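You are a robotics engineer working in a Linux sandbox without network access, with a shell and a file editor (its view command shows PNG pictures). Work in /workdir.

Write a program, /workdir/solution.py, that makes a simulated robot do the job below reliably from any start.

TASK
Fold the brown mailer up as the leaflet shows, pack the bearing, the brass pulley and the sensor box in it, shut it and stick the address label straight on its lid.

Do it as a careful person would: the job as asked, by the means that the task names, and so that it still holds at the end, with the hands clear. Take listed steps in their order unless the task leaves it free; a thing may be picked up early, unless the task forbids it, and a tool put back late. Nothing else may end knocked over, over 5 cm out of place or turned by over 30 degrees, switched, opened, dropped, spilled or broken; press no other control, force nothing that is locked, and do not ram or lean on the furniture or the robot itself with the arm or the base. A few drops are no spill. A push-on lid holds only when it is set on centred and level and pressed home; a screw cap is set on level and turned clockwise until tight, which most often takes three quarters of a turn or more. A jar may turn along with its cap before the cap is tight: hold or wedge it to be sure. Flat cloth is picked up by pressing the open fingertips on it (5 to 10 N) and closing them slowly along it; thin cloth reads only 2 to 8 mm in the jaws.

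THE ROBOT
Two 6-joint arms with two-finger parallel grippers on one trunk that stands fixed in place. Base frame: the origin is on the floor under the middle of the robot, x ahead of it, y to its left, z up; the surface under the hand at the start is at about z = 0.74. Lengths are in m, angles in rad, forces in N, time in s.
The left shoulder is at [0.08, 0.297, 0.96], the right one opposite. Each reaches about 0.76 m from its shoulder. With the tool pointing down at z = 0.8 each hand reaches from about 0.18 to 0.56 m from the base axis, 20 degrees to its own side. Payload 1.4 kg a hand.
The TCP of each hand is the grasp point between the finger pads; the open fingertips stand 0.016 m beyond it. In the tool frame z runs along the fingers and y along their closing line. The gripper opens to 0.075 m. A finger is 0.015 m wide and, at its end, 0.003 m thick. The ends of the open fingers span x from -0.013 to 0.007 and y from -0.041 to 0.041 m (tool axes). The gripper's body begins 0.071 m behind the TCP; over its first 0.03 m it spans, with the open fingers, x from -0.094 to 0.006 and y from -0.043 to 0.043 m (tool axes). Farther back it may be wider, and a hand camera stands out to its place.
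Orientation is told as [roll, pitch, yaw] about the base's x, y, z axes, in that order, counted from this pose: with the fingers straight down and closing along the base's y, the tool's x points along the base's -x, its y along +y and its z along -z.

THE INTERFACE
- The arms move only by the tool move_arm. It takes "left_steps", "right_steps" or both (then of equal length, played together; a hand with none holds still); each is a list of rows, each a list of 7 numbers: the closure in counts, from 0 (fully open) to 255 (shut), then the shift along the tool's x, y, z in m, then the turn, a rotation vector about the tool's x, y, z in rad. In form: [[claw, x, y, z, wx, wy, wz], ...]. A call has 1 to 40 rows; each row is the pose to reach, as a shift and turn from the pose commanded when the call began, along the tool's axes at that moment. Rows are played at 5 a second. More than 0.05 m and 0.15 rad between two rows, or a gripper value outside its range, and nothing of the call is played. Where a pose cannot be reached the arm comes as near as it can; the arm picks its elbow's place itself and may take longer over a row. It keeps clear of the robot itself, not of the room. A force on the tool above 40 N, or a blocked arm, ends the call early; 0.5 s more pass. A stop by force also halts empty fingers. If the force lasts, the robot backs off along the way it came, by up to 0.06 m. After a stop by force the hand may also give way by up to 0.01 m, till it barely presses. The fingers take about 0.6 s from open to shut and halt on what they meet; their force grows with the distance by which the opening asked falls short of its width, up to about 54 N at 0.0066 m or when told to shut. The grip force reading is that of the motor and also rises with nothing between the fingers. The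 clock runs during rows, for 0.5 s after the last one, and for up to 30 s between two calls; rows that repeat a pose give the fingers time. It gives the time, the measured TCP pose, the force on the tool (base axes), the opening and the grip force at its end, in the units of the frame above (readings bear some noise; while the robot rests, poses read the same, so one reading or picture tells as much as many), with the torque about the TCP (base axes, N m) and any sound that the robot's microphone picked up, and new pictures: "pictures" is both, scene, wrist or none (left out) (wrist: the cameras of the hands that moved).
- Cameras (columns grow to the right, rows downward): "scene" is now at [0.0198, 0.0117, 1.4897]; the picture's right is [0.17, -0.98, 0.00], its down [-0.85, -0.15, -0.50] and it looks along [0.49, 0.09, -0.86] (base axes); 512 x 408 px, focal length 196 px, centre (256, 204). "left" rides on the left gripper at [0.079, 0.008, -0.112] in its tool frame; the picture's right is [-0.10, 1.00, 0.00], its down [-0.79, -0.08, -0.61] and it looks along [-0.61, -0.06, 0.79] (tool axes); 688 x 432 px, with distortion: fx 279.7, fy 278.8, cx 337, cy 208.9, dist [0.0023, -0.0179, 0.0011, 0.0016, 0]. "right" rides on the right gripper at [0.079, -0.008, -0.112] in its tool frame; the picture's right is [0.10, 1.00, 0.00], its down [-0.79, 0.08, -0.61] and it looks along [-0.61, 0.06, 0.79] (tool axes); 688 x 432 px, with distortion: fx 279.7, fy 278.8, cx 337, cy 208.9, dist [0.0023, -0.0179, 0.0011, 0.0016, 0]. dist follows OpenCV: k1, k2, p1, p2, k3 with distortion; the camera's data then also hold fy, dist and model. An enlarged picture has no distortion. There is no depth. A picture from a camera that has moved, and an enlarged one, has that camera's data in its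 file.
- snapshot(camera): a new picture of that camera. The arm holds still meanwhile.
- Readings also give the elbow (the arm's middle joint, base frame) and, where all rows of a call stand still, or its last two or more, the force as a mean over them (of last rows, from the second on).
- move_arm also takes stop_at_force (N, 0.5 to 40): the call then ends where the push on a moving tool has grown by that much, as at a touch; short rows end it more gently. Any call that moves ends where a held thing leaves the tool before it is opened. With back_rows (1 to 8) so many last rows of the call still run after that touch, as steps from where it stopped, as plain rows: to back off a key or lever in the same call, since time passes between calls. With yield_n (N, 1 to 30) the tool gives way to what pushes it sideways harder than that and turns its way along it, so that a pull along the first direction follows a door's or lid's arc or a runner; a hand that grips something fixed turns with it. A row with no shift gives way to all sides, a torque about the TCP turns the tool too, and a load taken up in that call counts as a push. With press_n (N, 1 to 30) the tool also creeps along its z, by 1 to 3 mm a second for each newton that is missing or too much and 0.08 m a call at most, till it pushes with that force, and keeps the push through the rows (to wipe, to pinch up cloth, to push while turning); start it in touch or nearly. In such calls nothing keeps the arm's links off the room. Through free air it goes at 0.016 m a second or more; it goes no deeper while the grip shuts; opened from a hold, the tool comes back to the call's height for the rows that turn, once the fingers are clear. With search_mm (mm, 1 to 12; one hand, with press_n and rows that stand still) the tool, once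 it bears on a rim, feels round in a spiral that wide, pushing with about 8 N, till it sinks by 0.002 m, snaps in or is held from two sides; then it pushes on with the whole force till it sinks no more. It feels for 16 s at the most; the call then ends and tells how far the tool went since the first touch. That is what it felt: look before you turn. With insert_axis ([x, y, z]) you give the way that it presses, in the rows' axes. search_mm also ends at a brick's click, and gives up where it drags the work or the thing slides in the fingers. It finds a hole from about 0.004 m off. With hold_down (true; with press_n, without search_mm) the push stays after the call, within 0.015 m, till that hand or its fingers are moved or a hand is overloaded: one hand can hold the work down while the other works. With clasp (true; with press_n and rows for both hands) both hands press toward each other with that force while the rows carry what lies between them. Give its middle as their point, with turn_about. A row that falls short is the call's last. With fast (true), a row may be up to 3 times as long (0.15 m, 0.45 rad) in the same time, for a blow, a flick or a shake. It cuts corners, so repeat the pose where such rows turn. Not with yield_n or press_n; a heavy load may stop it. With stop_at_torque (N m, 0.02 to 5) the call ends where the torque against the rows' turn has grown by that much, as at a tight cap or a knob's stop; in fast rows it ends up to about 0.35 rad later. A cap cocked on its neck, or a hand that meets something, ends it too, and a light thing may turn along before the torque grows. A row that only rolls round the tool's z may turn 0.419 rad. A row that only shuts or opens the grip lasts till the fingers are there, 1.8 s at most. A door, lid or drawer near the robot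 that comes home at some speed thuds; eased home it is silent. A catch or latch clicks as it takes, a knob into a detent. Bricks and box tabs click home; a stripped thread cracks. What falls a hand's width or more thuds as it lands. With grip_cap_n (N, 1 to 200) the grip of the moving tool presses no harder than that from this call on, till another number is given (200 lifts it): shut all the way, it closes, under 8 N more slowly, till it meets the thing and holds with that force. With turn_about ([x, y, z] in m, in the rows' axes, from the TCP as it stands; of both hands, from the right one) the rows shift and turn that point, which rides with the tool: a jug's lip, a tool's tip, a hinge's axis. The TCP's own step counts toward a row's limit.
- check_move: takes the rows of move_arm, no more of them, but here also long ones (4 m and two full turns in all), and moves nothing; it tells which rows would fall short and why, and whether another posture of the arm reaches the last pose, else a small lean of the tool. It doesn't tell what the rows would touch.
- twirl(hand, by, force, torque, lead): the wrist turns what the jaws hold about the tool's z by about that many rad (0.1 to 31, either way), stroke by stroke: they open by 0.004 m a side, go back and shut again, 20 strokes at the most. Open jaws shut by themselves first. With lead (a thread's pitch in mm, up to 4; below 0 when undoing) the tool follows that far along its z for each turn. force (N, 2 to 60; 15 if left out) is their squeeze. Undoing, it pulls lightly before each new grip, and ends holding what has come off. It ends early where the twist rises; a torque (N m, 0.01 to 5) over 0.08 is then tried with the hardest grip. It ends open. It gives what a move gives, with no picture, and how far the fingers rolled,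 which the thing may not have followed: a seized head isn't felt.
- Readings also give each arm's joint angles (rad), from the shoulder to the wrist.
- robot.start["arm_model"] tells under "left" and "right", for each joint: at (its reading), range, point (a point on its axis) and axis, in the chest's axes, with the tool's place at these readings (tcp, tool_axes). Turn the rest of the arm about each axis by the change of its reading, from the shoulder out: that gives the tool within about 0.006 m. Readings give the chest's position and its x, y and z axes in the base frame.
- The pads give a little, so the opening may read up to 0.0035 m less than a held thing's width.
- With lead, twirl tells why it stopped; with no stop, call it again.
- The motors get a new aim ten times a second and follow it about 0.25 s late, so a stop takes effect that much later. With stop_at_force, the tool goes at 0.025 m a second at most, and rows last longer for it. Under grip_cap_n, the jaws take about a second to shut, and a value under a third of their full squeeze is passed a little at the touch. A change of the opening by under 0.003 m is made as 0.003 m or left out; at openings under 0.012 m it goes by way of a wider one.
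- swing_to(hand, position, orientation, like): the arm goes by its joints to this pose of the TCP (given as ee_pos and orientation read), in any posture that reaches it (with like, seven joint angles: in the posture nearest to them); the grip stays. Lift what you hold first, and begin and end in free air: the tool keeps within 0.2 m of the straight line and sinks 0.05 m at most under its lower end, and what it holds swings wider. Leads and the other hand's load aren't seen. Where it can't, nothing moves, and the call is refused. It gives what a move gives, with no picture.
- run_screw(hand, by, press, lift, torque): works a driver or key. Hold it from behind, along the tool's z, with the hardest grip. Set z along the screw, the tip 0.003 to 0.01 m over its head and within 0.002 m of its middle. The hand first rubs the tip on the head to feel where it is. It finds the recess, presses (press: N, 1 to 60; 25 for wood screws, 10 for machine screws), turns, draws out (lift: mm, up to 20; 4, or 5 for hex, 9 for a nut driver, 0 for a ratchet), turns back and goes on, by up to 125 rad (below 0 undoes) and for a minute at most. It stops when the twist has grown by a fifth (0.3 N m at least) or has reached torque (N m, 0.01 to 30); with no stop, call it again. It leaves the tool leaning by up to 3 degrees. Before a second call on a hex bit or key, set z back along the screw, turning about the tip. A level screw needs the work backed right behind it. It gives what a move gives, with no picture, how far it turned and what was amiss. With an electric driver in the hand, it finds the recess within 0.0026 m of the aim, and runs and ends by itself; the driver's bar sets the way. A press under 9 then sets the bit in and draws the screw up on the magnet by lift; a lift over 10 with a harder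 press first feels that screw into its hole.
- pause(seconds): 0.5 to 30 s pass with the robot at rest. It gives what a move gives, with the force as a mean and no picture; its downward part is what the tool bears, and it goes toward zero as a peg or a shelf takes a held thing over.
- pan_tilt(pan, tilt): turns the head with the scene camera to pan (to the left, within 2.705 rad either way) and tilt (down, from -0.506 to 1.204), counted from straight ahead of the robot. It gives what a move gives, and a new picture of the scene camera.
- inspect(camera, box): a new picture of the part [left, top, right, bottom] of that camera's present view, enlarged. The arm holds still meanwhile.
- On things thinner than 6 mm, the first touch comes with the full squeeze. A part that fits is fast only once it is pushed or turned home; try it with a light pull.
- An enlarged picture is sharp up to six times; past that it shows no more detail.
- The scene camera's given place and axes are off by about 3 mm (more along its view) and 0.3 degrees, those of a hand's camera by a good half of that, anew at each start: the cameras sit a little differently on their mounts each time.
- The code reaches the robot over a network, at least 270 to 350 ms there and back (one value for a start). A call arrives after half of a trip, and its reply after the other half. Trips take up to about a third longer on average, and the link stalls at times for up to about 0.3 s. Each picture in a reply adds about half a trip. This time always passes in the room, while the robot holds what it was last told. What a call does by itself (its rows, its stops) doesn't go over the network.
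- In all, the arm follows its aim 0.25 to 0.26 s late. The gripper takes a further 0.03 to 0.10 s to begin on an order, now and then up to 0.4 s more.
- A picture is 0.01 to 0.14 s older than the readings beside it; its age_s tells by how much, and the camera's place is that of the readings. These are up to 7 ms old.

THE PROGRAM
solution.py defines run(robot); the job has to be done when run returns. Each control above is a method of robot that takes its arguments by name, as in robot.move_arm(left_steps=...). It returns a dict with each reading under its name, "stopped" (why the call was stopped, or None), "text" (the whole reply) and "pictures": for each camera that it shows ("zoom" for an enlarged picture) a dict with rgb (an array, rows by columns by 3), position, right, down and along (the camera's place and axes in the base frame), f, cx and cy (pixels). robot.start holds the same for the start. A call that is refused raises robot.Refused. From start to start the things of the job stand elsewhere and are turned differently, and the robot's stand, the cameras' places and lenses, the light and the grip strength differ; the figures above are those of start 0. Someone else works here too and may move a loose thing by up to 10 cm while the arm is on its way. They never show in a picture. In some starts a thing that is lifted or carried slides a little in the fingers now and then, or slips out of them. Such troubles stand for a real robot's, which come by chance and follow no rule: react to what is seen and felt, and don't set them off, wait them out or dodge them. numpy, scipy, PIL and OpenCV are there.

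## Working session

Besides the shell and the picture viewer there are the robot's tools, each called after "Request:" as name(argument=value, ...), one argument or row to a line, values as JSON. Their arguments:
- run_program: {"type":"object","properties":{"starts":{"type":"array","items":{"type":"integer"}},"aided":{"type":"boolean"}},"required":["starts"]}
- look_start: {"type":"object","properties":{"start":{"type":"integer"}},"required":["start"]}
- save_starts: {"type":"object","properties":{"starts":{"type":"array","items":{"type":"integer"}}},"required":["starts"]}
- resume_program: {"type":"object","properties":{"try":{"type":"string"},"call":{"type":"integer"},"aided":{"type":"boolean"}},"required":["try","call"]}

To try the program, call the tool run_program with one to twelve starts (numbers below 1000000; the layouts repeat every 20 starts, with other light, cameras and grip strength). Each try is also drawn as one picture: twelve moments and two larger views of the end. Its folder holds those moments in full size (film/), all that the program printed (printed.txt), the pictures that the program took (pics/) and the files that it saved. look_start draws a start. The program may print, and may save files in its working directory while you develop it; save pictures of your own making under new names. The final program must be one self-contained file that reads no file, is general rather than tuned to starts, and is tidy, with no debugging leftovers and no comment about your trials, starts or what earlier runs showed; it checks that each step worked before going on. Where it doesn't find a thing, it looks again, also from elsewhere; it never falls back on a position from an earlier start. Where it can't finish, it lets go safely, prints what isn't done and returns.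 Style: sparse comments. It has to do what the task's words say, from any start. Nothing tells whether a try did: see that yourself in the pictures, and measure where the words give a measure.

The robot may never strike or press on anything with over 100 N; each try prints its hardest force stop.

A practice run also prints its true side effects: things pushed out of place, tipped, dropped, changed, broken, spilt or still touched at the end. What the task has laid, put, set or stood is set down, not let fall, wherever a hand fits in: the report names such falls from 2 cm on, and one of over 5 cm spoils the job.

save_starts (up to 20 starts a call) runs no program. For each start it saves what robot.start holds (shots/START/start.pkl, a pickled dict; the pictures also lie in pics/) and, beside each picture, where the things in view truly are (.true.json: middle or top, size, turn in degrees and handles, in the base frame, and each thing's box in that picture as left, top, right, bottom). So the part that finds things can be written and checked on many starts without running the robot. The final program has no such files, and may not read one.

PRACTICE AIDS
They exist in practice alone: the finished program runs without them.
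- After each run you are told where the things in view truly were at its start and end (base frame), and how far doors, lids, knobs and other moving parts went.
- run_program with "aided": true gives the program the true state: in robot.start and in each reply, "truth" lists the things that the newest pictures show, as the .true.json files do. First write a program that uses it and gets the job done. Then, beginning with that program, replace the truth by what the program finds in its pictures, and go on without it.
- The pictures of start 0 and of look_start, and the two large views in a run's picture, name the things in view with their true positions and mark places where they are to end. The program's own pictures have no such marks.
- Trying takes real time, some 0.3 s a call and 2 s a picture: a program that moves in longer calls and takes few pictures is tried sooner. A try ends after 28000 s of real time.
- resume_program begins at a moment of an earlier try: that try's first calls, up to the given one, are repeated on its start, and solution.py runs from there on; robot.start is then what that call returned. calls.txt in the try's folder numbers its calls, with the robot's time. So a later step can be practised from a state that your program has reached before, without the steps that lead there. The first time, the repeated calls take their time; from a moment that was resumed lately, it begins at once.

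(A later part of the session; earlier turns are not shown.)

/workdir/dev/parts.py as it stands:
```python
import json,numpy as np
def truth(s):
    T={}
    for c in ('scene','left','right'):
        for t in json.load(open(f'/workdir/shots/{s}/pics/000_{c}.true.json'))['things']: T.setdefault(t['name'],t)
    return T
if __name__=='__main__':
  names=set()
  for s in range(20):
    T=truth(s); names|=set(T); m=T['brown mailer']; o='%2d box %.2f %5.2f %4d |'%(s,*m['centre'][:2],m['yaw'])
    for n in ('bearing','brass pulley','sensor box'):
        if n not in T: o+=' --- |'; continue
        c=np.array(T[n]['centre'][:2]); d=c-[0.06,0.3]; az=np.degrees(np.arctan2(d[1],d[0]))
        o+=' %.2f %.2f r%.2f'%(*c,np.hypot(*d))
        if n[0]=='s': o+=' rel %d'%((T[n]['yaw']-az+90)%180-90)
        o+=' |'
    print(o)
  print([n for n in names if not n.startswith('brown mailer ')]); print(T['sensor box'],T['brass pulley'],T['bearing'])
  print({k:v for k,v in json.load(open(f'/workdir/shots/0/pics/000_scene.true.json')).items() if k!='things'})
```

```bash
cd /workdir; cat src/x_dbg.py; cat src/e5.py; cat lg
```

```text
import sys, time, pickle, glob, os, traceback
sys.stdout = open('log.txt', 'w', buffering=1)
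np.set_printoptions(linewidth=200, suppress=True)
T0 = time.time()
DBG = {'truth': {}}
TNAME = {'bearing': 'bearing', 'pulley': 'brass pulley', 'sensor box': 'sensor box', 'label': 'address label'}


def angles(r):
    ab = lambda n: ''.join(w[0] for w in n.replace('brown mailer ', '').split()) if n != 'brown mailer lid' else 'lid'
    o = ' '.join('%s=%s' % (ab(t['name']), round(t['now'], 1) if 0.25 < abs(t['now']) < 5 else round(t['now'])) for t in sorted(r.get('truth', []), key=lambda t: t['name']) if 'now' in t and abs(t['now']) > 1.9)
    return o


def truepose(r):
    T = {t['name'].replace('brown mailer ', ''): t for t in r.get('truth', [])}
    if 'brown mailer' in T:
        m = T['brown mailer']; a0 = m['yaw'] * DEG
        d = [wrap(np.arctan2(t['axis'][1], t['axis'][0]) - a0, np.pi / 2) for t in r['truth'] if 'axis' in t and abs(t['axis'][2]) < 0.05]
        d = [x for x in d if abs(x) < 0.03]
        return Box(m['centre'], a0 + (np.mean(d) if d else 0))
    a, b = T.get('left outer wall'), T.get('right outer wall')
    if a and b and abs(a['now'] - b['now']) < 5:
        d = np.subtract(b['centre'], a['centre']); return Box(np.add(a['centre'], b['centre']) / 2, np.arctan2(d[1], d[0]))


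class Counted:
    def __init__(self, robot):
        self.r, self.n, self.last, self.seen = robot, 0, robot.start, robot.start
        self.start, self.Refused = robot.start, robot.Refused

    def __getattr__(self, name):
        def call(**k):
            self.n += 1
            self.last = getattr(self.r, name)(**k)
            if self.last.get('pictures'): self.seen = self.last
            return self.last
        return call


def I(v): return ' '.join('%d' % round(x) for x in v)


def note(F, tag, *hands, look=None):
    A = F.arms
    if not isinstance(A, Arms): return
    o = '%3d [%.0f] %s:' % (A.robot.n, A.reply['time_s'], tag)
    for h in hands:
        p, R = A.pose(h); a = A.aim[h]; M = F.axes(h)
        o += ' %s(%s) e(%s) g%.0f F(%s)' % (h[0], I(M.T @ (p - F.box.centre) * 1000), I(M.T @ (p - a.p) * 1000), A.gap(h) * 1000, I(M.T @ A.force(h)))
    if 'click' in A.reply['text']: o += ' CLICK'
    if look is not None and PEEK and any(k in tag for k in PEEK):
        F.eye.zoom(F.box.centre + F.axes(hands[0]) @ [look[0] * 0.5, look[1] * 0.5, 30] * MM, 0.13); o += ' ' + angles(A.robot.last)
    print(o)


def note_look(F, box, folds, seen, free):
    t = truepose(F.robot.seen)
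    e = '' if t is None else 'err(%s %.1f)' % (I((box.centre - t.centre)[:2] * 1000), wrap(box.yaw - t.yaw) / DEG)
    print('%3d look (%s %.0f) seen %.2f %s %s | %s' % (F.robot.n, I(box.centre[:2] * 1000), box.yaw / DEG, seen, e, ' '.join('%s=%.0f' % (k, folds[k]) for k in free), angles(F.robot.seen)))


def note_thing(F, name, score, place, more=''):
    for t in F.robot.seen.get('truth', []): DBG['truth'][t['name']] = t
    t = DBG['truth'].get(TNAME[name])
    e = '' if t is None or place is None else 'err(%s%s) tilt %s' % (I((place.centre - t['centre'])[:2] * 1000), ' %.0f' % (wrap(place.yaw - t['yaw'] * DEG) / DEG) if name in ('label', 'sensor box') else '', t['tilt'])
    print('%3d %s %.2f (%s) %s %s' % (F.robot.n, name, score, I(place.centre[:2] * 1000), e, more))


Folder.note, Job.note_look, Job.note_thing = note, note_look, note_thing
PEEK = ()


class Pk(pickle.Pickler):
    def persistent_id(self, o):
        if isinstance(o, Counted): return 'ROBOT'
        return o.__name__ if isinstance(o, type) and o.__module__ == Pk.__module__ else None

    def reducer_override(self, o):
        if type(o).__module__ == Pk.__module__ and not isinstance(o, (type, Counted)) and hasattr(o, '__dict__') and not callable(o):
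            d = dict(vars(o))
            if isinstance(o, Arms): d['reply'] = None
            if isinstance(o, View): d = {k: v for k, v in d.items() if k not in ('rgb', 'warmth', 'brown')}
            return type(o).__new__, (type(o),), d
        return NotImplemented


class Upk(pickle.Unpickler):
    def persistent_load(self, name):
        return DBG['robot'] if name == 'ROBOT' else globals()[name]


def staged(robot, stages, last=None):
    robot = DBG['robot'] = Counted(robot)
    key = lambda r: np.r_[r['time_s'] / 200, r['left_ee_pos'], r['right_ee_pos']]
    names = [n for n, _ in stages]; k0 = 0
    try:
        if robot.start['time_s'] > 0:
            files = sorted(glob.glob('/workdir/runs/*_%s/state_*.pkl' % os.getcwd().split('_')[-1]), reverse=True)[:120]
            d, st = min(((np.linalg.norm(s[0] - key(robot.start)), s) for s in (Upk(open(f, 'rb')).load() for f in files)), key=lambda x: round(x[0], 4))
            print('resumed', st[1], 'mismatch %.4f' % d)
            _, done, robot.n, F = st
            F.arms.reply = robot.start
            k0 = names.index(done) + 1
        else:
            F = Job(robot)
        for name, fn in stages[k0:names.index(last) + 1 if last else None]:
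            fn(F)
            if robot.last is not F.arms.reply: F.arms.reply = robot.pause(seconds=0.5)
            print('== %s: call %d sim %d real %d' % (name, robot.n, F.arms.reply['time_s'], time.time() - T0))
            with open('state_%s.pkl' % name, 'wb') as f: Pk(f).dump((key(F.arms.reply), name, robot.n, F))
    except Failed as e:
        print('FAILED', e)
    except Exception:
        print(traceback.format_exc()[-900:])
    robot.pan_tilt(pan=2.5, tilt=-0.5)


def calnote(F):
    x = F.cal.x
    print('cal', [F.cal.count(h) for h in HANDS], np.round(x[:6] / DEG, 1), np.round(x[12:18] / DEG, 1), np.round(x[24:] * 1000, 1))


def placenote(F):
    print('places', {k: I([*b.centre[:2] * 1000, b.yaw / DEG]) for k, b in F.places.items()}, 'pivot', I(F.pivot[:2] * 1000), 'leaflet', I([*F.leaflet.at(0, -40)[:2] * 1000, F.leaflet.yaw / DEG]), 'edges', I([F.front * 1000, F.left * 1000]))


STAGES = [('survey', Job.survey), ('cal', lambda F: (F.measure_arms(), calnote(F))), ('plan', lambda F: (F.choose_places(), placenote(F))),
          ('clear', Job.clear_table), ('blank', Job.place_blank), ('cal2', lambda F: (F.refine_arms(), calnote(F)))]


Folder.note = note


def make(robot, fresh):
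    A = Arms(robot)
    return Folder(A, Box(*truepose(robot.start)) if fresh else None)


def cal(F):
    F.arms.robot.pan_tilt(pan=0, tilt=1.1)
    F.cal = calibrate(F.arms, F.box)
    F.w = 'left' if F.box.at(0, 150)[1] > 0 else 'right'
    F.o = OTHER[F.w]


def relook(F):
    r = peek(F.arms, F.box.at(0, 30), 70, 'relook')
    if any(t['name'] == 'brown mailer' for t in r['truth']): F.box = Box(*truepose(r))
    else:
        T = {t['name'].replace('brown mailer ', ''): t for t in r['truth']}
        a, b = T.get('left outer wall'), T.get('right outer wall')
        if a and b:
            d = np.subtract(b['centre'], a['centre']); F.box = Box(np.add(a['centre'], b['centre']) / 2, np.arctan2(d[1], d[0]))
    print('    box', np.round(F.box.centre[:2], 3), round(F.box.yaw / DEG, 1))


def back(F):
    F.arms.go({F.w: [F.aside(F.w)]}); relook(F); F.back_wall(F.w)


def ears1(F):
    F.arms.go({F.w: [F.aside(F.w)], F.o: F.clear(F.o, 0.04) + [F.aside(F.o)]}); relook(F)
    F.steady(F.o, Box((0.405, 0.03), -90 * DEG)); print(F.box.centre); relook(F)
    F.ear(F.w, 1); F.ear(F.w, -1)


def swap(F):
    A = F.arms
    F.let_go(F.o); relook(F)
    F.hold_side(F.w, Box((0.405, -0.01), -90 * DEG)); relook(F)


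def ears2(F):
    F.ear(F.o, 1); F.ear(F.o, -1)


def lid0(F):
    F.arms.go({F.o: F.clear(F.o, 0.06) + [F.aside(F.o)]})
    F.hold_side(F.w, Box((0.415, 0.02), -90 * DEG)); F.let_go(F.w); relook(F)


def tparts(F):
    r = F.arms.robot.snapshot(camera='scene'); T = {t['name']: t for t in r['truth']}
    out = {}
    for n, k in (('bearing', 'bearing'), ('pulley', 'brass pulley'), ('sensor box', 'sensor box')):
        if k in T:
            out[n] = Part(n, T[k]['centre'], T[k]['yaw'] * DEG)
            print('  ', n, np.round((out[n].centre - F.box.centre) @ F.box.R * 1000)[:2], T[k]['centre'][2], T[k]['tilt'], T[k]['yaw'], end='')
    print()
    return out


def pack(name):
    def stage(F):
        A = F.arms
        if name == 'bearing':
            A.go({'left': [PARK['left']], 'right': [PARK['right']]})
        P = tparts(F); part = P.pop(name)
        solids = list(P.values()) + [Solid(F.box.centre, F.box.yaw, (90, 55), 0, 57), Solid(F.box.at(0, 53), F.box.yaw, (122, 3), 0, 205)]
        space, *grip = best_grip(part, [PACKING[name][0]], solids); print(name, space, np.round(np.array(grip[:2]) / DEG), grip[2])
        v = (part.centre - F.box.centre) @ F.box.v / MM; a = part.grip(*grip)
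        A.go({'left': [A.aim['left'].but(p=F.box.at(-230, -20, 110)), a.but(p=F.box.at(-230, v, 110))]})
        print(pick(A, part, *grip), A.gap('left')); show(A, 'left')
        stow(F, part, grip[1]); relook(F); tparts(F)
        assert abs(F.box.yaw / DEG + 90) < 12
    return stage


def wing1(F):
    F.arms.go({'left': [F.aside('left')], 'right': [F.aside('right')]})
    F.hold_lid('left'); F.note('lid held', 'left'); F.first_wing('right')


def wing2(F):
    F.last_wing('left')


STAGES = [('cal', cal), ('lift', lambda F: F.front_wall(F.w)), ('front', lambda F: (relook(F), F.front_over(F.w))), ('back', back), ('ears1', ears1),
    ('again', lambda F: F.ear(F.w, 1)), ('upright', lambda F: F.upright(F.w)), ('top1', lambda F: F.side_top(F.w)), ('side1', lambda F: F.side_wall(F.w)), ('down1', lambda F: F.side_down(F.w)),
    ('swap', swap), ('ears2', ears2), ('top2', lambda F: (relook(F), F.side_top(F.o))), ('side2', lambda F: F.side_wall(F.o)), ('down2', lambda F: F.side_down(F.o)),
    ('lid0', lid0), ('bearing', pack('bearing')), ('pulley', pack('pulley')), ('sensor', pack('sensor box')),
    ('wing1', wing1), ('wing2', wing2), ('flap', lambda F: F.flap('right')), ('shut', lambda F: F.shut('right'))]


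def run(robot):
    staged(robot, make, STAGES[:[n for n, _ in STAGES].index(LAST) + 1])


def lgrip(c, d, al, psi, gap=0.02, inn=-28):
    s = np.cross(Z, d); m = np.cos(al * DEG) * d - np.sin(al * DEG) * Z; y = -np.cross(m, s)
    z = np.cos(psi * DEG) * m + np.sin(psi * DEG) * s
    return Aim(c + d * inn * MM, np.column_stack([np.cross(y, z), y, z]), gap)


def lab(A, P, half=42):
    r = peek(A, P, half)
    print([(t['centre'], t['yaw'], t['tilt'], t['size'], t['foot_top_z']) for t in r['truth'] if 'label' in t['name'] and 'feeder' not in t['name']])


def shove(F):
    A = F.arms
    relook(F)
    at = lambda h, v, z: F.aim(h, (60, v, z), (90, 22, 8))
    ways = {h: [F.aside(h), at(h, -76, 90), at(h, -74, 32), at(h, -58, 30)] for h in HANDS}
    F.box = Box((0.45, 0.02), -90 * DEG)
    A.go({h: ways[h] + [at(h, -57, 30)] * 2 + [at(h, -72, 32), at(h, -75, 90), F.aside(h)] for h in HANDS}, step=0.02); relook(F)


def label1(F):
    A = F.arms
    c, d = np.array([0.46, -0.329, 0.8145]), heading(-1 * DEG)
    g = lgrip(c, d, 20, -30, 0.028, -28)
    pre = g.but(-g.R[:, 2] * 0.04)
    A.go({'right': [Aim([0.33, -0.25, 0.92], tool(0.8), 0.028)]})
    A.swing('right', pre.but(Z * 0.05)); A.go({'right': [pre]}); A.settle('right'); show(A, 'right', 'pre')
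    A.go({'right': [g]}, step=0.012); A.settle('right'); show(A, 'right', 'in')
    A.go({'right': [g.but(gap=0)] * 6}, grip_cap_n=20); show(A, 'right', 'shut')
    A.go({'right': [g.but(Z * 0.015, gap=0)]}, step=0.005)
    A.go({'right': [g.but(Z * 0.06 - d * 0.02, gap=0)]}, step=0.01); show(A, 'right', 'up'); hpeek(F, 'right', g.p + d * 0.02, 110)


def label2(F):
    A = F.arms
    c, d = F.box.at(18, 2, 54), F.box.v
    far = c + d * 0.039
    def at(t, al, gap=0, back=0):
        g = lgrip(far + 0.067 * (np.sin(t * DEG) * Z - np.cos(t * DEG) * d) - d * back * MM, d, al, -30, gap * MM, 0)
        return g.but(-g.R[:, 1] * gap * MM / 2)
    g = at(29, 24)
    A.go({'right': [g.but(Z * 0.05), g.but(Z * 0.012)]}); A.settle('right'); show(A, 'right', 'over'); lab(A, c)
    A.go({'right': [g, at(20, 24), at(12, 24), at(12, 24)]}, step=0.005); show(A, 'right', 'down'); lab(A, c); hpeek(F, 'right', g.p + d * 0.02, 110)
    a = F.aim('left', (-18, 22, 54), (90, 33, -5))
    A.go({'left': [a.but(Z * z * MM) for z in (80, 22, 11, 7, 3.5, 0)] + [a.but(push=-Z * f) for f in (1, 2, 4, 10)]}); show(A, 'left', 'pin'); lab(A, c); hpeek(F, 'right', g.p + d * 0.02, 110)
    A.go({'right': [at(12, 24, 12)] * 4}); show(A, 'right', 'open')
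    for back in (10, 20, 32):
        A.go({'right': [at(12, 24, 12, back)]}, step=0.005); show(A, 'right', 'back'); lab(A, c); hpeek(F, 'right', g.p + d * 0.02, 110)
    A.go({'right': [at(12, 24, 12, 40).but(Z * 0.05), Aim([0.33, -0.25, 0.92], tool(0.8), 0.024)]}); lab(A, c)


STAGES += [('shove', shove), ('label1', label1), ('label2', label2)]
LAST = 'shut'


def fine(F, tag):
    r = peek(F.arms, F.box.at(0, 0, 30), 42, tag)
    print('     ', ' '.join('%s=%.1f' % (''.join(w[0] for w in t['name'].split()[2:]), t['now']) for t in r['truth'] if 'now' in t))


def presses(F):
    A, h = F.arms, 'right'
    relook(F)
    for u, v, f, hold in ((0, -36, 6, 1), (0, -36, 14, 1), (0, -36, 14, 12), (-30, -10, 14, 1), (45, -36, 22, 1)):
        a = F.aim(h, (u, v, 51), (90, 25, 5))
        A.go({h: [a.but(Z * z * MM) for z in (70, 45, 35, 28, 22, 16, 11, 7, 3.5, 0)] + [a.but(push=-Z * k) for k in (2, 4, f)]})
        print(u, v, f, hold, [l for l in A.reply['text'].split('\n') if 'sound' in l or 'heard' in l or 'click' in l]); F.note('pressed', h)
        A.robot.pause(seconds=hold); fine(F, 'held')
        A.go({h: [a.but(push=-Z * k) for k in (f / 2, 2, 0)] + [a.but(Z * z * MM) for z in (3, 6, 10, 15, 20, 30, 40, 70)]})
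        print([l for l in A.reply['text'].split('\n') if 'sound' in l or 'heard' in l or 'click' in l]); fine(F, 'free')


STAGES.insert([n for n, _ in STAGES].index('shut') + 1, ('presses', presses))
LAST = 'presses'
#!/usr/bin/env python3
import sys,glob,re
pat=sys.argv[2] if len(sys.argv)>2 else ''
for f in sorted(glob.glob('/workdir/runs/%s*/log.txt'%sys.argv[1])):
    print('##',f.split('/')[-2]); L=[re.sub(' +',' ',l) for l in open(f) if re.search(pat,l)]
    print(''.join(L[-int(sys.argv[3]):] if len(sys.argv)>3 else L),end='')
```

```bash
cd /workdir; cat src_old1/d_pack.py | sed -n 1,200p; cat dev/t_jam.py; cat dev/t_plan.py; cat dev/lib.py; ./lg 084
```

```text
# ---------------------------------------------------------------- the parts

FINGER = ((-4, 6, 2.5, 0), (-15, 6, 4.5, 13), (-27, 6, 6.5, 26), (-45, 7, 13, 43), (-63, 8, 20, 60), (-94, 9, 25, 72))
BODY = ([(x, y, z) for x in (68, 97) for y in (-14, 14) for z in (114, 142)] + [(x, 0, 125) for x in (20, 45)]
        + [(x, y, 98) for x in (-94, -44, 6) for y in (-43, 43)]
        + [(-44 + r * c, r * s, z) for r, z in ((29, 130), (45, 170), (45, 215)) for c, s in map(polar, range(0, 360, 45))])


def hull(a):
    """Points on the hand."""
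    jaws = [(x, s * (a.gap * 500 + t), z) for *ends, t, z in FINGER for x in (*ends, sum(ends) / 2) for s in (-1, 1)]
    return a.p + (np.array(jaws + BODY) * [MM, MM, -MM]) @ a.R.T


class Solid(Box):
    """An upright thing with a rounded rectangle for its foot; sizes are in mm."""

    def __init__(self, centre, yaw, half, radius, top):
        super().__init__(centre, yaw)
        self.half, self.radius, self.top = np.array(half) * MM, radius * MM, top * MM

    def beside(self, P):
        q = abs((P - self.centre) @ self.R)[..., :2] - self.half
        return np.linalg.norm(np.maximum(q, 0), axis=-1) + np.minimum(q.max(-1), 0) - self.radius

    def distance(self, P):
        return np.maximum(self.beside(P), P[..., 2] - TABLE - self.top).min()


SHAPES = {'bearing': ((0, 0), 23.5, 18), 'pulley': ((0, 0), 21, 26), 'sensor box': ((39, 22), 0, 26)}


class Part(Solid):
    def __init__(self, name, centre, yaw=0.0):
        super().__init__(centre, yaw, *SHAPES[name])
        self.name, self.width = name, 2 * (self.half[1] + self.radius)

    def grip(self, yaw, lean, gap, above=0.0):
        """The aim for jaws round the part, leaning toward the camera."""
        R = tool(yaw, -heading(yaw), lean)
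        p = self.centre + R @ [2 * MM, 0, 9 * MM]
        p[2] = TABLE + above + (0.011 if self.half[0] else 0.004) + 0.006 * np.sin(lean)
        return Aim(p, R, gap)


def room(h, a, solids):
    """How much room the hand has at this aim, from the things round it, the robot and the ends of its reach."""
    P = hull(a)
    body = (np.hypot(P[:, 0], np.maximum(abs(P[:, 1]) - 0.3, 0) * 0.5) - 0.175).min()
    return min([(inverse(h, a.p, a.R)[1] - 0.06) / 10, body, P[-len(BODY):, 2].min() - TABLE - 0.005] + [s.distance(P) for s in solids])


def best_grip(part, leans, solids):
    """The yaw, lean and opening that leave the left hand most room."""
    yaws = part.yaw + np.array([0, np.pi]) if part.half[0] else np.arange(0, 360, 10) * DEG
    options = []
    for yaw in yaws:
        for lean in leans:
            for gap in (OPEN, part.width + 0.014):
                space = min(room('left', part.grip(yaw, lean * DEG, gap, z), solids) for z in (0, 0.06))
                options.append((min(space, 0.012) + gap / 8 - abs(lean - leans[0]) / 1e4 + np.cos(yaw) / 1e3, space, yaw, lean * DEG, gap))
    return max(options)[1:]


PACKING = {'bearing': (42, (16, 8), (30, 16), (35, 20), (35, 29)),
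           'pulley': (23, (-4, -16), (6, -24), (33, -24), (35, -17)),
           'sensor box': (36, (-27, 0), (-27, 2))}


def pick(A, part, yaw, lean, gap):
    h = 'left'
    a = part.grip(yaw, lean, gap)
    A.go({h: [a.but(Z * 0.09), a.but(Z * 0.035)]})
    A.settle(h)
    A.go({h: [a]}, step=0.012)
    A.settle(h, tries=1)
    A.go({h: [a.but(gap=0)] * 7}, grip_cap_n=25)
    A.go({h: [a.but(Z * 0.03, gap=0), a.but(Z * 0.05, gap=0)]}, step=0.012)
    A.settle(h, within=0.003)
    return abs(A.gap(h) - part.width) < 0.006


def stow(F, part, lean):
    A, h = F.arms, 'left'

    def at(place, z, gap=0):
        return Part(part.name, F.box.at(*place)).grip(F.box.yaw + np.pi / 2, lean, gap, CARD + z * MM)

    _, entry, *path, end = PACKING[part.name]
    v = (A.aim[h].p - F.box.centre) @ F.box.v / MM
    A.go({h: [at((-230, v), 55), at((-200, entry[1] - 16), 82), at((entry[0] - 20, entry[1] - 14), 82), at(entry, 70)]}, step=0.025)
    A.settle(h)
    F.note('over', h, look=(0, 0))
    A.go({h: [at(entry, 12)]}, step=0.012)
    A.settle(h)
    F.note('in', h)
    A.go({h: [at(place, 12) for place in (*path, end, end)]}, step=0.008)
    F.note('there', h)
    A.go({h: [at(end, z) for z in (7, 3, 0, -3, -5, -5)]})
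    F.note('down', h)
    wide = part.width + 0.008
    way = [at(end, -4, wide)] * 4 + [at(end, 14, wide), at((end[0] * 0.7, end[1] - 14), 40, wide), at((end[0] * 0.6, min(end[1], 0) - 30), 80, wide)]
    A.go({h: way + [F.aside(h)]}, step=0.015)
    F.note('out', h, look=(0, 0))
from lib import *
exec(''.join(open('/workdir/src/'+f).read() for f in ('c_fold.py','d_pack.py')))
def C(h,a):
    p,_,pts,ax=forward(h,inverse(h,a.p,a.R)[0]); J=np.cross(ax,p-pts); return J.T@(J/STIFFNESS[:,None])*1000
for p in ((0.3,-0.1),(0.4,-0.07),(0.48,-0.05),(0.53,-0.03),(0.574,0.028)):
    o='%s'%(p,)
    for pose in ((0,-10),(0,0),(0,10),(0,22),(0,34),(80,0),(80,10),(80,34),(-80,10)):
        a=fingertip('right',np.array([*p,TABLE]),*pose); c=C('right',a); m=inverse('right',a.p,a.R)[1]
        o+=' | %s %.1f %.1f %.1f'%(pose,c[2,2],c[2,0],c[2,1]) if m>0.05 else ' | -'
    print(o)
from lib import *
exec(''.join(open('/workdir/src/'+f).read() for f in ('c_fold.py','d_pack.py','e_job.py')))
from parts import truth
NAME={'bearing':'bearing','pulley':'brass pulley','sensor box':'sensor box'}
LEAF={0:(.70,.12,-90),1:(.664,.06,-96),2:(.724,-.07,-86),3:(.72,.1,-90),4:(.64,.13,-90),5:(.732,-.132,-90),6:(.572,-.096,-90),7:(.648,.0,-90),8:(.756,.044,-92),9:(.58,-.096,-82),10:(.68,.04,-90),11:(.624,.05,-82),12:(.704,-.112,-84),13:(.672,-.116,-80),14:(.78,0,-90),15:(.66,-.1,-90),16:(.70,.1,-90),17:(.732,0,-86),18:(.73,-.03,-90),19:(.724,.05,-102)}
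FR={5:.294,8:.298,14:.296,17:.25,18:.25,19:.25}
Folder.note=lambda *a,**k:None
I=lambda v:' '.join('%d'%round(x) for x in v)
def job(s):
    T=truth(s); J=Job.__new__(Job); J.folds={}; m=T['brown mailer']; J.box=Box(m['centre'],m['yaw']*DEG)
    J.things={n:Part(n,T[k]['centre'],T[k]['yaw']*DEG) for n,k in NAME.items()}; t=T['address label']; J.things['label']=Box(t['centre'],t['yaw']*DEG)
    f=Box(LEAF[s][:2],LEAF[s][2]*DEG); J.leaflet=Solid(f.at(0,40),f.yaw,(195,40),0,300); J.front=FR.get(s,0.2 if s in(0,1,2,3,10,12,13,15,16) else 0.187); J.left=0.51 if s in(5,6,9,12,17) else 0.56
    return J
if __name__=='__main__':
  for s in map(int,sys.argv[1:]):
    J=job(s); t0=time.time(); J.choose_places(); t1=time.time()
    print(s,{k:I([*b.centre[:2]*1000,b.yaw/DEG]) for k,b in J.places.items() if k!='lid'},I(J.pivot[:2]*1000),'t %.1f'%(t1-t0))
    parts={n:J.things[n] for n in PACKING}; stay={n:p for n,p in parts.items() if J.packing_room(n,parts)>0.004}; o='   stay '+''.join(n[0] for n in stay)
    while len(stay)<3:
        name = max((n for n in parts if n not in stay), key=lambda n: min(0.008, parts[n].best_grip(J.solids(n), (15, 42, -25))[0]) + parts[n].centre[1] / 100)
        sp,g=parts[name].best_grip(J.solids(name),(15,0,28,42,52,-12,-25),True); p,yaw=J.parking_spot(name,g,stay); stay[name]=J.things[name]=p
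        o+=' | %s sp %d g(%s)->(%s)'%(name[0],sp*1000,I([g[0]/DEG,g[1],g[2],g[3]*1000]),I([*p.centre[:2]*1000,yaw/DEG]))
    print(o,'rooms',I([1000*J.packing_room(n,stay) for n in PACKING]),'t %.1f'%(time.time()-t1)); t1=time.time(); o='   '
    for _ in range(4):
        turn=wrap(J.places['walls'].yaw-J.box.yaw); options=[]
        for part in [turn] + [np.sign(turn) * a * DEG for a in (95, 70, 45, 20, 0) if a * DEG < abs(turn) - 0.2]:
            path=J.blank_path(part,part==turn); options.append((*best_cage(path,J.solids(),J.front),path,part==turn))
            if options[-1][0]>0.008: break
        sc,cage,path,last=max(options,key=lambda o:o[0])
        cl=[min(x.distance(moved(b,rim_points({}))) for x in J.solids()) for b in path]
        o+=' [%.0f: turn %.0f/%.0f clear %d/%d %s]'%(sc*1000,(path[-1].yaw-path[0].yaw)/DEG,turn/DEG,cl[0]*1000,min(cl[1:])*1000,cage and ';'.join(I([*c[0][0][:2],*c[1]]) for c in cage.values())); J.box=path[-1]
        if last: break
    print(o,'t %.1f'%(time.time()-t1))
import sys,glob,pickle,json,time
sys.path.insert(0,'/workdir/dev')
from tools import loadpic
from PIL import Image
exec(''.join(open('/workdir/src/'+f).read() for f in ('a_core.py','b_see.py')))
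np.set_printoptions(linewidth=200,suppress=True)
## 084_start22
 3 look (420 90 119) seen 0.88 err(6 5 0.5) | 
 5 bearing 0.90 (627 155) err(9 9) tilt 0 
 5 pulley 0.75 (487 249) err(6 8) tilt 0 
 5 sensor box 0.77 (454 351) err(5 8 1) tilt 0 
 5 label 0.90 (578 -352) err(13 4 1) tilt 0 
== survey: call 6 sim 19 real 47
cal [3, 3] [-0.9 -0.9 1.3 -3. -0.3 -2.3] [ 0.1 1.5 -2.2 -0.6 0.1 -2.6] [-1.9 0.6 -0.1]
== cal: call 9 sim 31 real 77
places {'walls': '355 30 -90', 'right': '405 30 -90', 'left': '405 -10 -90', 'lid': '410 15 -90'} pivot 396 30 leaflet 724 -76 -86 edges 204 624
== plan: call 9 sim 31 real 87
 11 pulley 0.30 (450 213) err(-94 -2) tilt 0 space 17 grip [ 0. 15. 0. 0.08]
 13 pulley 0.69 (552 224) err(8 9) tilt 0 
 15 pulley 0.65 (552 221) err(8 6) tilt 0 space 34 grip [ 0. 15. 0. 0.08]
 22 [67] lifted: l(-51 -181 58) e(-1 -2 2) g39 F(-1 2 -4)
 24 [71] parked [0.56 0.3 ] True: l(-115 -224 43) e(0 1 -2) g39 F(4 -6 -2)
 27 bearing 0.77 (627 152) err(9 6) tilt 0 space 23 grip [ 0. 42. 0. 0.08]
 34 [91] lifted: l(49 -215 59) e(0 0 1) g46 F(0 0 -3)
 36 [97] parked [0.34 0.36] True: l(-273 -64 48) e(-1 1 0) g46 F(0 0 0)
 39 bearing 0.92 (339 363) err(3 7) tilt 0 
 39 pulley 0.69 (563 303) err(8 10) tilt 0 
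 39 sensor box 0.77 (454 351) err(5 8 1) tilt 0 
== clear: call 40 sim 110 real 207
 42 look (420 90 119) seen 0.88 err(6 5 0.5) | 
 42 [112] cage 23 turn 95 of 151 [(array([-138., -58.]), (0, 34)), (array([-138., 58.]), (40, 34))]:
 45 [128] landed: l(152 -72 4) e(-1 0 1) g0 F(-4 3 5) r(-152 75 -2) e(0 3 -5) g0 F(0 -1 3)
 46 [130] seated: l(145 -62 4) e(7 -4 1) g0 F(3 -4 4) r(-136 54 1) e(2 -4 -2) g0 F(-1 2 1)
 47 [135] slid: l(-62 -78 2) e(8 1 -1) g0 F(4 -2 2) r(-26 -82 3) e(19 6 0) g0 F(-1 8 4)
 48 [136] trimmed: l(-66 -77 3) e(10 2 -1) g0 F(5 -2 -1) r(-28 -84 3) e(33 10 0) g0 F(1 3 3)
 51 look (318 135 -181) seen 0.76 err(7 4 0.8) | 
 51 [143] cage 21 turn 70 of 91 [(array([-138., -58.]), (0, 10)), (array([-79., 206.]), (80, 34))]:
 53 [155] landed: l(152 -72 0) e(0 0 -1) g0 F(-1 -1 4) r(-91 218 -4) e(4 1 -6) g0 F(0 -1 4)
 54 [157] seated: l(140 -54 1) e(2 4 0) g0 F(3 -3 12) r(-74 204 -3) e(5 -2 -5) g0 F(-1 -1 0)
!! stopped in row 13 (right hand): the force on the tool passed its limit at 40 N (the readin 12 of 22 []
!! stopped in row 13 (right hand): the force on the tool passed its limit at 40 N (the readin 12 of 16 []
!! stopped in row 9 (right hand): the force on the tool passed its limit at 40 N (the reading 8 of 9 []
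 57 [166] slid: l(54 -62 0) e(0 0 0) g0 F(-3 0 0) r(-256 107 1) e(0 0 0) g0 F(-2 -1 0)
 58 [168] trimmed: l(54 -62 0) e(0 0 0) g0 F(-2 0 1) r(-256 108 1) e(0 1 0) g0 F(-1 -1 1)
 61 look (275 83 -101) seen 0.07 err(54 -47 78.6) | 
 63 look (227 133 -179) seen 0.53 err(6 3 0.5) | 
 63 [175] cage 18 turn 70 of 89 [(array([-138., -58.]), (0, 10)), (array([-79., 206.]), (80, 34))]:
 67 [192] landed: l(151 -72 0) e(-1 0 -1) g0 F(-1 0 4) r(-94 221 -3) e(2 4 -5) g0 F(-1 -2 0)
 68 [194] seated: l(139 -56 0) e(1 2 -1) g0 F(3 -1 4) r(-70 205 -3) e(9 -1 -5) g0 F(-2 -1 0)
!! stopped in row 16 (right hand): the force on the tool passed its limit at 40 N (the readin 15 of 25 []
!! stopped in row 12 (right hand): the force on the tool passed its limit at 40 N (the readin 11 of 16 []
!! stopped in row 9 (right hand): the force on the tool passed its limit at 40 N (the reading 8 of 10 []
 71 [204] slid: l(143 -60 0) e(0 0 0) g0 F(-2 0 1) r(-341 117 1) e(0 0 0) g0 F(-3 0 -1)
 72 [205] trimmed: l(143 -60 0) e(0 0 0) g0 F(-2 -1 0) r(-341 117 1) e(0 1 0) g0 F(-1 0 1)
 75 look (250 80 -94) seen 0.12 err(38 -50 87.8) | 
 77 look (218 133 -181) seen 0.51 err(6 3 0.6) | 
 77 [212] cage 16 turn 70 of 91 [(array([-138., -58.]), (0, 10)), (array([-79., 206.]), (80, 34))]:
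 81 [228] landed: l(152 -71 0) e(-1 1 -1) g0 F(2 1 3) r(-93 220 -3) e(3 2 -5) g0 F(0 -1 2)
!! 4 of 5 ["rightn: row 1 (row 1: the arm would meet the robot's body; short by 0.005 m and 0.017 rad)"]
 82 [230] seated: l(150 -69 0) e(12 -11 -1) g0 F(2 -4 4) r(-90 218 -3) e(-11 12 -5) g0 F(-1 1 2)
!! stopped in row 15 (right hand): the force on the tool passed its limit at 40 N (the readin 14 of 25 []
!! stopped in row 18 (right hand): the force on the tool passed its limit at 40 N (the readin 17 of 21 []
!! stopped in row 8 (right hand): the force on the tool passed its limit at 40 N (the reading 7 of 8 []
 85 [240] slid: l(167 -60 1) e(0 0 0) g0 F(-4 0 1) r(-354 97 0) e(0 0 0) g0 F(-2 -2 -1)
 86 [242] trimmed: l(167 -60 1) e(0 0 0) g0 F(-1 0 0) r(-354 98 -1) e(0 1 -1) g0 F(-1 -1 -1)
 89 look (291 77 -108) seen 0.05 err(79 -53 73.6) | 
 91 look (218 133 -181) seen 0.51 err(6 3 0.6) | 
 91 [249] cage 16 turn 70 of 91 [(array([-138., -58.]), (0, 10)), (array([-79., 206.]), (80, 34))]:
 95 [266] landed: l(152 -73 0) e(0 -1 -1) g0 F(-1 1 4) r(-91 221 -4) e(4 3 -5) g0 F(0 1 1)
!! 4 of 5 ["rightn: row 1 (row 1: the arm would meet the robot's body; short by 0.005 m and 0.017 rad)"]
 96 [267] seated: l(149 -68 0) e(11 -10 -1) g0 F(5 -2 2) r(-90 219 -3) e(-11 13 -5) g0 F(-1 2 2)
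!! 24 of 25 ["rightn: row 1 (row 1: the arm would meet the robot's body; short by 0.009 m and 0.017 rad)"]
 97 [268] slid: l(150 -68 0) e(15 -4 -1) g0 F(-6 -3 6) r(-90 219 -3) e(272 137 -5) g0 F(1 2 3)
!! stopped in row 2 (right hand): the force on the tool passed its limit at 40 N (the reading 1 of 14 []
!! stopped in row 4 (right hand): the force on the tool passed its limit at 40 N (the reading 3 of 24 []
100 [277] trimmed: l(132 -61 0) e(9 -1 -1) g0 F(4 -1 2) r(-378 55 0) e(202 83 -2) g0 F(-1 0 2)
103 look (470 49 -120) seen 0.00 err(352 -208 -144.1) | 
105 look (115 -46 105) seen 0.00 err(-3 -303 81.0) | 
FAILED the flat mailer cannot be slid into place
## 084_start25
 3 look (463 -97 -55) seen 0.96 err(5 0 0.3) | 
 5 bearing 0.90 (679 145) err(5 2) tilt 0 
 5 pulley 0.76 (562 194) err(5 2) tilt 0 
 5 sensor box 0.79 (473 203) err(4 1 0) tilt 0 
 5 label 0.92 (609 -497) err(10 -2 -1) tilt 0 
== survey: call 6 sim 19 real 45
cal [3, 3] [-0.3 0.3 -0.2 -2.2 0.1 -3.3] [-0.1 0. -0.7 -1. -1. 0. ] [-5.1 1.4 -0.1]
== cal: call 9 sim 31 real 76
places {'walls': '395 30 -98', 'right': '405 30 -90', 'left': '405 -10 -90', 'lid': '410 15 -90'} pivot 436 24 leaflet 740 -84 -90 edges 298 516
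== plan: call 9 sim 31 real 87
 11 sensor box 0.86 (472 206) err(3 4 0) tilt 0 space 22 grip [-81. 15. 0. 0.08]
 17 [56] lifted: l(243 180 63) e(0 -1 1) g43 F(4 -4 -1)
 19 [62] parked [0.51 0.34] True: l(332 289 53) e(0 1 1) g43 F(0 -3 -1)
 23 pulley 0.34 (525 182) err(17 -1) tilt 0 space 22 grip [ 0. 15. 0. 0.08]
 25 pulley 0.77 (512 185) err(4 2) tilt 0 
 28 pulley 0.66 (511 183) err(3 0) tilt 0 space 58 grip [ 0. 15. 0. 0.08]
 34 [93] lifted: l(201 201 57) e(0 1 1) g39 F(-5 5 -2)
 36 [98] parked [0.39 0.3 ] True: l(370 167 45) e(2 0 0) g39 F(-2 1 -2)
 40 bearing 0.81 (676 142) err(2 -1) tilt 0 space 13 grip [ 0. 42. 0. 0.08]
 47 [120] lifted: l(70 315 57) e(0 0 -1) g43 F(5 -4 -1)
!! stopped in row 9 (left hand): the held thing left the tool; the commanded pose is now the 8 of 15 []
 49 [127] parked [0.39 0.42] False: l(463 241 50) e(-1 2 2) g0 F(0 0 2)
 52 bearing 0.94 (467 262) err(3 2) tilt 0 
 52 pulley 0.80 (391 302) err(2 2) tilt 0 
 52 sensor box 0.86 (513 339) err(3 2 0) tilt 0 
 54 bearing 0.91 (465 261) err(1 1) tilt 0 space 12 grip [345. 15. 0. 0.08]
 60 [153] lifted: l(292 209 56) e(0 0 1) g43 F(2 -3 -1)
!! stopped in row 6 (left hand): the held thing left the tool; the commanded pose is now the 5 of 11 []
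 63 [160] parked [0.39 0.42] False: l(466 235 45) e(0 -2 -1) g0 F(-1 1 0)
 66 bearing 0.94 (443 274) err(2 2) tilt 0 
 66 pulley 0.75 (391 302) err(2 2) tilt 0 
 66 sensor box 0.86 (513 339) err(3 2 0) tilt 0 
== clear: call 67 sim 171 real 286
 69 look (463 -97 -55) seen 0.96 err(5 0 0.3) | 
 69 [174] cage 27 turn -43 of -43 [(array([-138., 58.]), (0, 10)), (array([138., -58.]), (0, 10))]:
 72 [186] landed: l(152 73 -1) e(0 1 -3) g0 F(-1 1 4) r(153 -73 1) e(1 -1 0) g0 F(0 0 4)
 73 [188] seated: l(137 56 -1) e(-1 -2 -2) g0 F(3 0 3) r(134 -61 1) e(-4 -3 0) g0 F(2 -3 4)
 74 [193] slid: l(220 131 -3) e(15 -23 -4) g0 F(2 -3 4) r(-78 -104 5) e(3 15 4) g0 F(3 4 4)
 75 [194] trimmed: l(206 147 -3) e(14 -26 -4) g0 F(4 -4 4) r(-86 -109 6) e(-1 23 4) g0 F(2 2 3)
 78 look (381 19 -91) seen 0.96 err(3 0 0.6) | 
 78 [200] cage 27 turn -7 of -7 [(array([-138., -58.]), (0, 10)), (array([ 98., 109.]), (0, 10))]:
 81 [211] landed: l(155 -77 -4) e(3 -5 -5) g0 F(0 0 -1) r(117 115 3) e(0 0 1) g0 F(-1 1 4)
 82 [213] seated: l(145 -75 -5) e(7 -17 -6) g0 F(4 -5 1) r(101 107 3) e(3 -2 2) g0 F(4 -1 5)
 83 [215] slid: l(149 -73 -5) e(-6 -47 -6) g0 F(-4 -9 1) r(103 109 3) e(3 -1 2) g0 F(-2 4 3)
 84 [216] trimmed: l(149 -72 -5) e(-11 -83 -6) g0 F(-5 -14 2) r(103 108 3) e(5 -1 1) g0 F(1 -2 6)
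 87 look (380 19 -91) seen 0.95 err(3 -1 0.6) | 
 87 [223] cage 27 turn -7 of -7 [(array([-138., -58.]), (0, 10)), (array([ 98., 109.]), (0, 10))]:
 91 [235] landed: l(154 -76 -4) e(2 -4 -5) g0 F(1 -2 1) r(117 113 3) e(0 -1 2) g0 F(0 1 4)
 92 [237] seated: l(129 -47 1) e(-9 11 0) g0 F(1 -1 1) r(96 104 3) e(-2 -5 2) g0 F(4 -2 3)
 93 [239] slid: l(148 -12 1) e(-6 14 0) g0 F(-1 1 1) r(99 108 3) e(-1 -3 2) g0 F(1 -3 3)
 94 [240] trimmed: l(150 -13 2) e(-10 24 1) g0 F(-2 0 0) r(99 108 3) e(-1 -6 2) g0 F(0 -3 4)
 97 look (384 29 -95) seen 0.96 err(3 0 0.4) | 
== blank: call 98 sim 249 real 413
cal [6, 6] [-0.6 0. 0.6 -2.8 0. -3. ] [ 0.2 0.6 -0.8 -1.5 -1.2 0.4] [-6. -0.8 2.1]
== cal2: call 101 sim 262 real 441
## 084_start37
 3 look (462 -49 -116) seen 0.89 err(3 11 0.2) | 
 5 bearing 0.95 (403 131) err(2 9) tilt 0 
 5 pulley 0.83 (638 14) err(3 10) tilt 0 
 5 sensor box 0.90 (511 187) err(2 9 1) tilt 0 
 5 label 0.93 (423 -437) err(2 12 -0) tilt 0 
== survey: call 6 sim 19 real 44
cal [3, 3] [-0.1 -0.6 1.4 -1.6 0.4 0.3] [ 0.4 1.8 -2.9 2.6 -1.8 -1.5] [-0.5 8.9 0.1]
== cal: call 9 sim 31 real 74
places {'walls': '355 30 -90', 'right': '405 30 -90', 'left': '405 -10 -90', 'lid': '410 15 -90'} pivot 396 30 leaflet 736 -56 -86 edges 252 526
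== plan: call 9 sim 31 real 85
 12 sensor box 0.83 (511 189) err(2 11 1) tilt 0 space 53 grip [29. 15. 0. 0.08]
 17 [56] lifted: l(238 -60 63) e(1 0 1) g43 F(-1 -2 -2)
 19 [60] parked [0.5 0.32] True: l(352 -124 54) e(2 0 2) g43 F(0 2 0)
 22 bearing 0.94 (401 133) err(0 11) tilt 0 space 86 grip [ 0. 15. 0. 0.08]
 29 [81] lifted: l(139 -133 56) e(2 1 1) g46 F(-1 -3 -2)
 31 [86] parked [0.36 0.32] True: l(290 -251 45) e(1 0 0) g46 F(0 2 -1)
 35 pulley 0.66 (643 11) err(8 7) tilt 0 space 10 grip [330. 42. 0. 0.08]
!! stopped in row 5 (left hand): the held thing left the tool; the commanded pose is now the 4 of 5 []
 44 [111] lifted: l(132 143 61) e(-1 1 3) g0 F(0 5 0)
 47 pulley 0.80 (624 19) err(2 10) tilt 0 
 50 pulley 0.69 (627 17) err(5 8) tilt 0 space 20 grip [345. 42. 0. 0.08]
 57 [140] lifted: l(132 124 58) e(-1 0 0) g39 F(0 11 -2)
 59 [147] parked [0.44 0.44] True: l(435 -228 49) e(1 -1 1) g39 F(-2 -1 0)
 62 bearing 0.94 (367 319) err(2 9) tilt 0 
 62 pulley 0.86 (445 443) err(3 11) tilt 0 
 62 sensor box 0.90 (506 319) err(2 10 1) tilt 0 
== clear: call 63 sim 159 real 273
 65 look (458 -49 -113) seen 0.89 err(2 10 0.0) | 
 65 [162] cage 27 turn 23 of 23 [(array([-138., -58.]), (0, 10)), (array([ 98., 109.]), (0, 10))]:
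 68 [173] landed: l(152 -72 0) e(0 1 -1) g0 F(0 -5 5) r(118 112 -1) e(1 -2 -2) g0 F(-2 3 4)
 69 [175] seated: l(135 -57 1) e(-3 1 -1) g0 F(3 -5 4) r(96 106 -1) e(-2 -3 -2) g0 F(6 -2 2)
 70 [179] slid: l(132 -240 0) e(-5 -7 -1) g0 F(1 0 5) r(15 4 0) e(0 -8 -1) g0 F(2 -2 4)
 71 [180] trimmed: l(133 -239 -1) e(-8 -12 -2) g0 F(0 -3 3) r(13 9 0) e(-3 -10 -1) g0 F(3 -2 4)
 74 look (355 30 -89) seen 1.00 err(2 9 -0.0) | 
== blank: call 75 sim 189 real 320
cal [6, 6] [ 0.4 -0.8 1.6 -1.8 0.5 -0.2] [ 0.3 1.3 -1.3 1.9 -2.1 -1.8] [ 2.5 11.4 1.5]
== cal2: call 78 sim 203 real 350
```

View /workdir/start0/pics/000_scene.png

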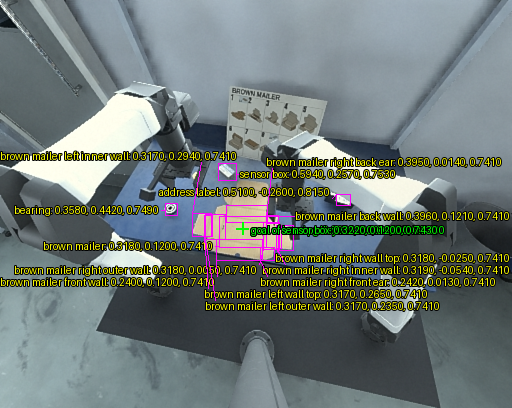

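```bash
cd /workdir/dev; python3 t_jam.py; cat lab.py; ls ../runs/084_start25 | head -30; python3 - <<'E'
from lib import *
from parts import truth
for s in range(20):
    T=truth(s); t=T['address label']; m=T['brown mailer']
    print(s,t['centre'],t['yaw'],'| mailer',m['centre'][:2],m['yaw'])
E
```

```text
(0.3, -0.1) | (0, -10) 2.1 -0.3 -0.5 | (0, 0) 1.6 0.5 0.4 | (0, 10) 1.6 1.4 1.3 | (0, 22) 2.0 2.5 2.3 | (0, 34) 2.7 3.4 2.9 | (80, 0) 1.7 0.9 1.5 | (80, 10) 1.9 1.8 2.2 | (80, 34) 3.1 2.9 2.6 | (-80, 10) 1.9 2.5 1.7
(0.4, -0.07) | (0, -10) 3.1 -0.0 -0.2 | (0, 0) 2.7 0.9 0.6 | (0, 10) 2.7 1.9 1.4 | (0, 22) 3.1 3.0 2.3 | (0, 34) 3.9 4.0 2.9 | (80, 0) 2.8 1.4 1.6 | (80, 10) 3.1 2.4 2.3 | (80, 34) 4.5 3.7 2.8 | (-80, 10) 3.0 3.0 1.6
(0.48, -0.05) | - | - | (0, 10) 3.8 2.1 1.4 | (0, 22) 4.3 3.4 2.3 | (0, 34) 5.1 4.4 2.9 | (80, 0) 3.9 1.7 1.7 | (80, 10) 4.2 2.7 2.3 | (80, 34) 5.8 4.2 2.9 | (-80, 10) 4.1 3.4 1.6
(0.53, -0.03) | - | - | - | (0, 22) 5.2 3.5 2.3 | (0, 34) 6.0 4.5 2.9 | - | (80, 10) 5.1 2.8 2.3 | (80, 34) 6.8 4.4 3.0 | (-80, 10) 5.0 3.4 1.5
(0.574, 0.028) | - | - | - | - | (0, 34) 7.4 4.4 3.2 | - | - | (80, 34) 8.2 4.4 3.4 | -
import sys
for f in ('src/a_core.py','src/b_see.py','src/c_fold.py','dev/model.py'): exec(open('/workdir/'+f).read())
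LAB=[(.51,-.26,-101),(.46,-.329,-91),(.565,-.356,-106),(.527,-.271,-124),(.395,-.251,-87),(.599,-.495,-60),(.289,-.435,-121),(.501,-.348,-125),(.571,-.355,-59),(.443,-.44,-113),(.566,-.249,-115),(.537,-.418,-69),(.369,-.385,-101),(.375,-.265,-124),(.631,-.308,-91),(.444,-.347,-67),(.407,-.206,-123),(.421,-.449,-119),(.414,-.437,-114),(.53,-.34,-106)]
def grip(c,d,al,psi,cam,gap=0.02,inn=-28):
    s=np.cross(Z,d); m=np.cos(al*DEG)*d-np.sin(al*DEG)*Z; n=np.cross(m,s)
    z=np.cos(psi*DEG)*m+np.sin(psi*DEG)*s; y=n*cam
    return Aim(c+d*inn*MM,np.column_stack([np.cross(y,z),y,z]),gap)
def clear(h,a,c,d):
    s=np.cross(Z,d); P=np.vstack([hull_points(V,0.012) for k,V in hand_parts(h,a).items()])
    q=np.c_[(P-c)@d-0.044,(P-c)@s,P[:,2]-TABLE-0.0375]
    dist=(abs(q)-[0.059,0.06,0.0375]).max(1)
    return dist.min()*1000,(P[:,2].min()-TABLE)*1000
if __name__=='__main__':
  for i,(x,y,yaw) in enumerate(LAB):
    c=np.array([x,y,0.815]); d=heading((yaw+90)*DEG); o='%2d (%.2f %.2f %3d) '%(i,x,y,yaw+90)
    for cam in (1,-1):
        o+=' |'
        for psi in (-60,-45,-30,0,30,45,60):
            best='  -'
            for al in range(0,75,5):
                a=grip(c,d,al,psi,cam)
                if inverse('right',a.p,a.R)[1]>0.08:
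                    cl=clear('right',a,c,d)
                    if min(cl)>2: best='%3d'%al; break
            o+=best
    print(o)
calls.txt
film
film.png
log.txt
pics
printed.txt
solution.py
state_blank.pkl
state_cal.pkl
state_cal2.pkl
state_clear.pkl
state_plan.pkl
state_survey.pkl
0 [0.51, -0.26, 0.815] -101.0 | mailer [0.318, 0.12] -90.0
1 [0.46, -0.329, 0.815] -91.0 | mailer [0.371, -0.027] -99.0
2 [0.565, -0.356, 0.815] -106.0 | mailer [0.414, 0.084] 118.0
3 [0.527, -0.271, 0.815] -124.0 | mailer [0.346, 0.071] -114.0
4 [0.395, -0.251, 0.815] -87.0 | mailer [0.414, 0.144] -146.0
5 [0.599, -0.495, 0.815] -60.0 | mailer [0.458, -0.097] -55.0
6 [0.289, -0.435, 0.815] -121.0 | mailer [0.325, -0.153] -30.0
7 [0.501, -0.348, 0.815] -125.0 | mailer [0.345, -0.092] 57.0
8 [0.571, -0.355, 0.815] -59.0 | mailer [0.468, -0.035] -59.0
9 [0.443, -0.44, 0.815] -113.0 | mailer [0.269, -0.191] -70.0
10 [0.566, -0.249, 0.815] -115.0 | mailer [0.374, 0.086] 124.0
11 [0.537, -0.418, 0.815] -69.0 | mailer [0.337, -0.068] -50.0
12 [0.369, -0.385, 0.815] -101.0 | mailer [0.537, -0.116] 108.0
13 [0.375, -0.265, 0.815] -124.0 | mailer [0.419, 0.065] 71.0
14 [0.631, -0.308, 0.815] -91.0 | mailer [0.405, 0.072] -100.0
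15 [0.444, -0.347, 0.815] -67.0 | mailer [0.376, -0.045] -72.0
16 [0.407, -0.206, 0.815] -123.0 | mailer [0.447, 0.128] 160.0
17 [0.421, -0.449, 0.815] -119.0 | mailer [0.459, -0.06] -116.0
18 [0.414, -0.437, 0.815] -114.0 | mailer [0.463, -0.136] -98.0
19 [0.53, -0.34, 0.815] -106.0 | mailer [0.434, -0.057] -99.0
```

```bash
cd /workdir/dev; time python3 lab.py
```

```text
 0 (0.51 -0.26 -11)  |  -  - 10 25 25 20 25 |  - 10  5 20 25 25 20
 1 (0.46 -0.33  -1)  |  - 20 25 25 15  5 25 | 25 10 20 30 25 15  -
 2 (0.56 -0.36 -16)  |  -  5 15 20 15 10 25 |  -  0  5 15 20 15 10
 3 (0.53 -0.27 -34)  |  -  -  - 15 25 30  - |  -  - 10  5 20 30 35
 4 (0.40 -0.25   3)  |  -  - 65 45 25 15 25 | 25 10 15 40 45 25  -
 5 (0.60 -0.49  30)  | 15 10  5  0  -  -  - | 25 15 10  5  -  -  -
 6 (0.29 -0.43 -31)  | 10  - 60 60 15 10 25 | 25 10 10 60 55  - 10
 7 (0.50 -0.35 -35)  |  -  -  - 20 30 30 25 |  - 30 10 15 25 30 35
 8 (0.57 -0.35  31)  | 25 25 15  5 10  -  - | 25 25 20 10  -  -  -
 9 (0.44 -0.44 -23)  |  - 15 25 30 20 10 25 | 25 10 15 25 25 20  -
10 (0.57 -0.25 -25)  |  -  -  - 15 20 20 25 |  -  -  5  5 20 25 25
11 (0.54 -0.42  21)  | 30 25 20  5 10  -  - | 25 25 25 15  -  -  -
12 (0.37 -0.39 -11)  |  -  - 45 45 15 10 25 | 25 10 25 50 65  -  -
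13 (0.38 -0.27 -34)  |  -  -  -  -  - 65  - |  - 40 15  5 50  -  -
14 (0.63 -0.31  -1)  |  0  5 10 10  5  0 25 | 25  0  5 10 10  5  0
15 (0.44 -0.35  23)  | 40 35 30 15 10 25  - |  - 35 35  -  -  -  -
16 (0.41 -0.21 -33)  |  -  -  -  -  -  -  - |  -  - 25  5 25 40  -
17 (0.42 -0.45 -29)  |  -  - 20 30 20 15 25 | 25  5 15 25 30 25 10
18 (0.41 -0.44 -24)  |  -  - 25 30 20 10 25 | 25 10 15 30 30 20  -
19 (0.53 -0.34 -16)  |  -  5 15 20 20 15 25 | 25  5  5 20 25 20 15
real	0m18.035s
user	0m16.145s
sys	0m0.223s
```

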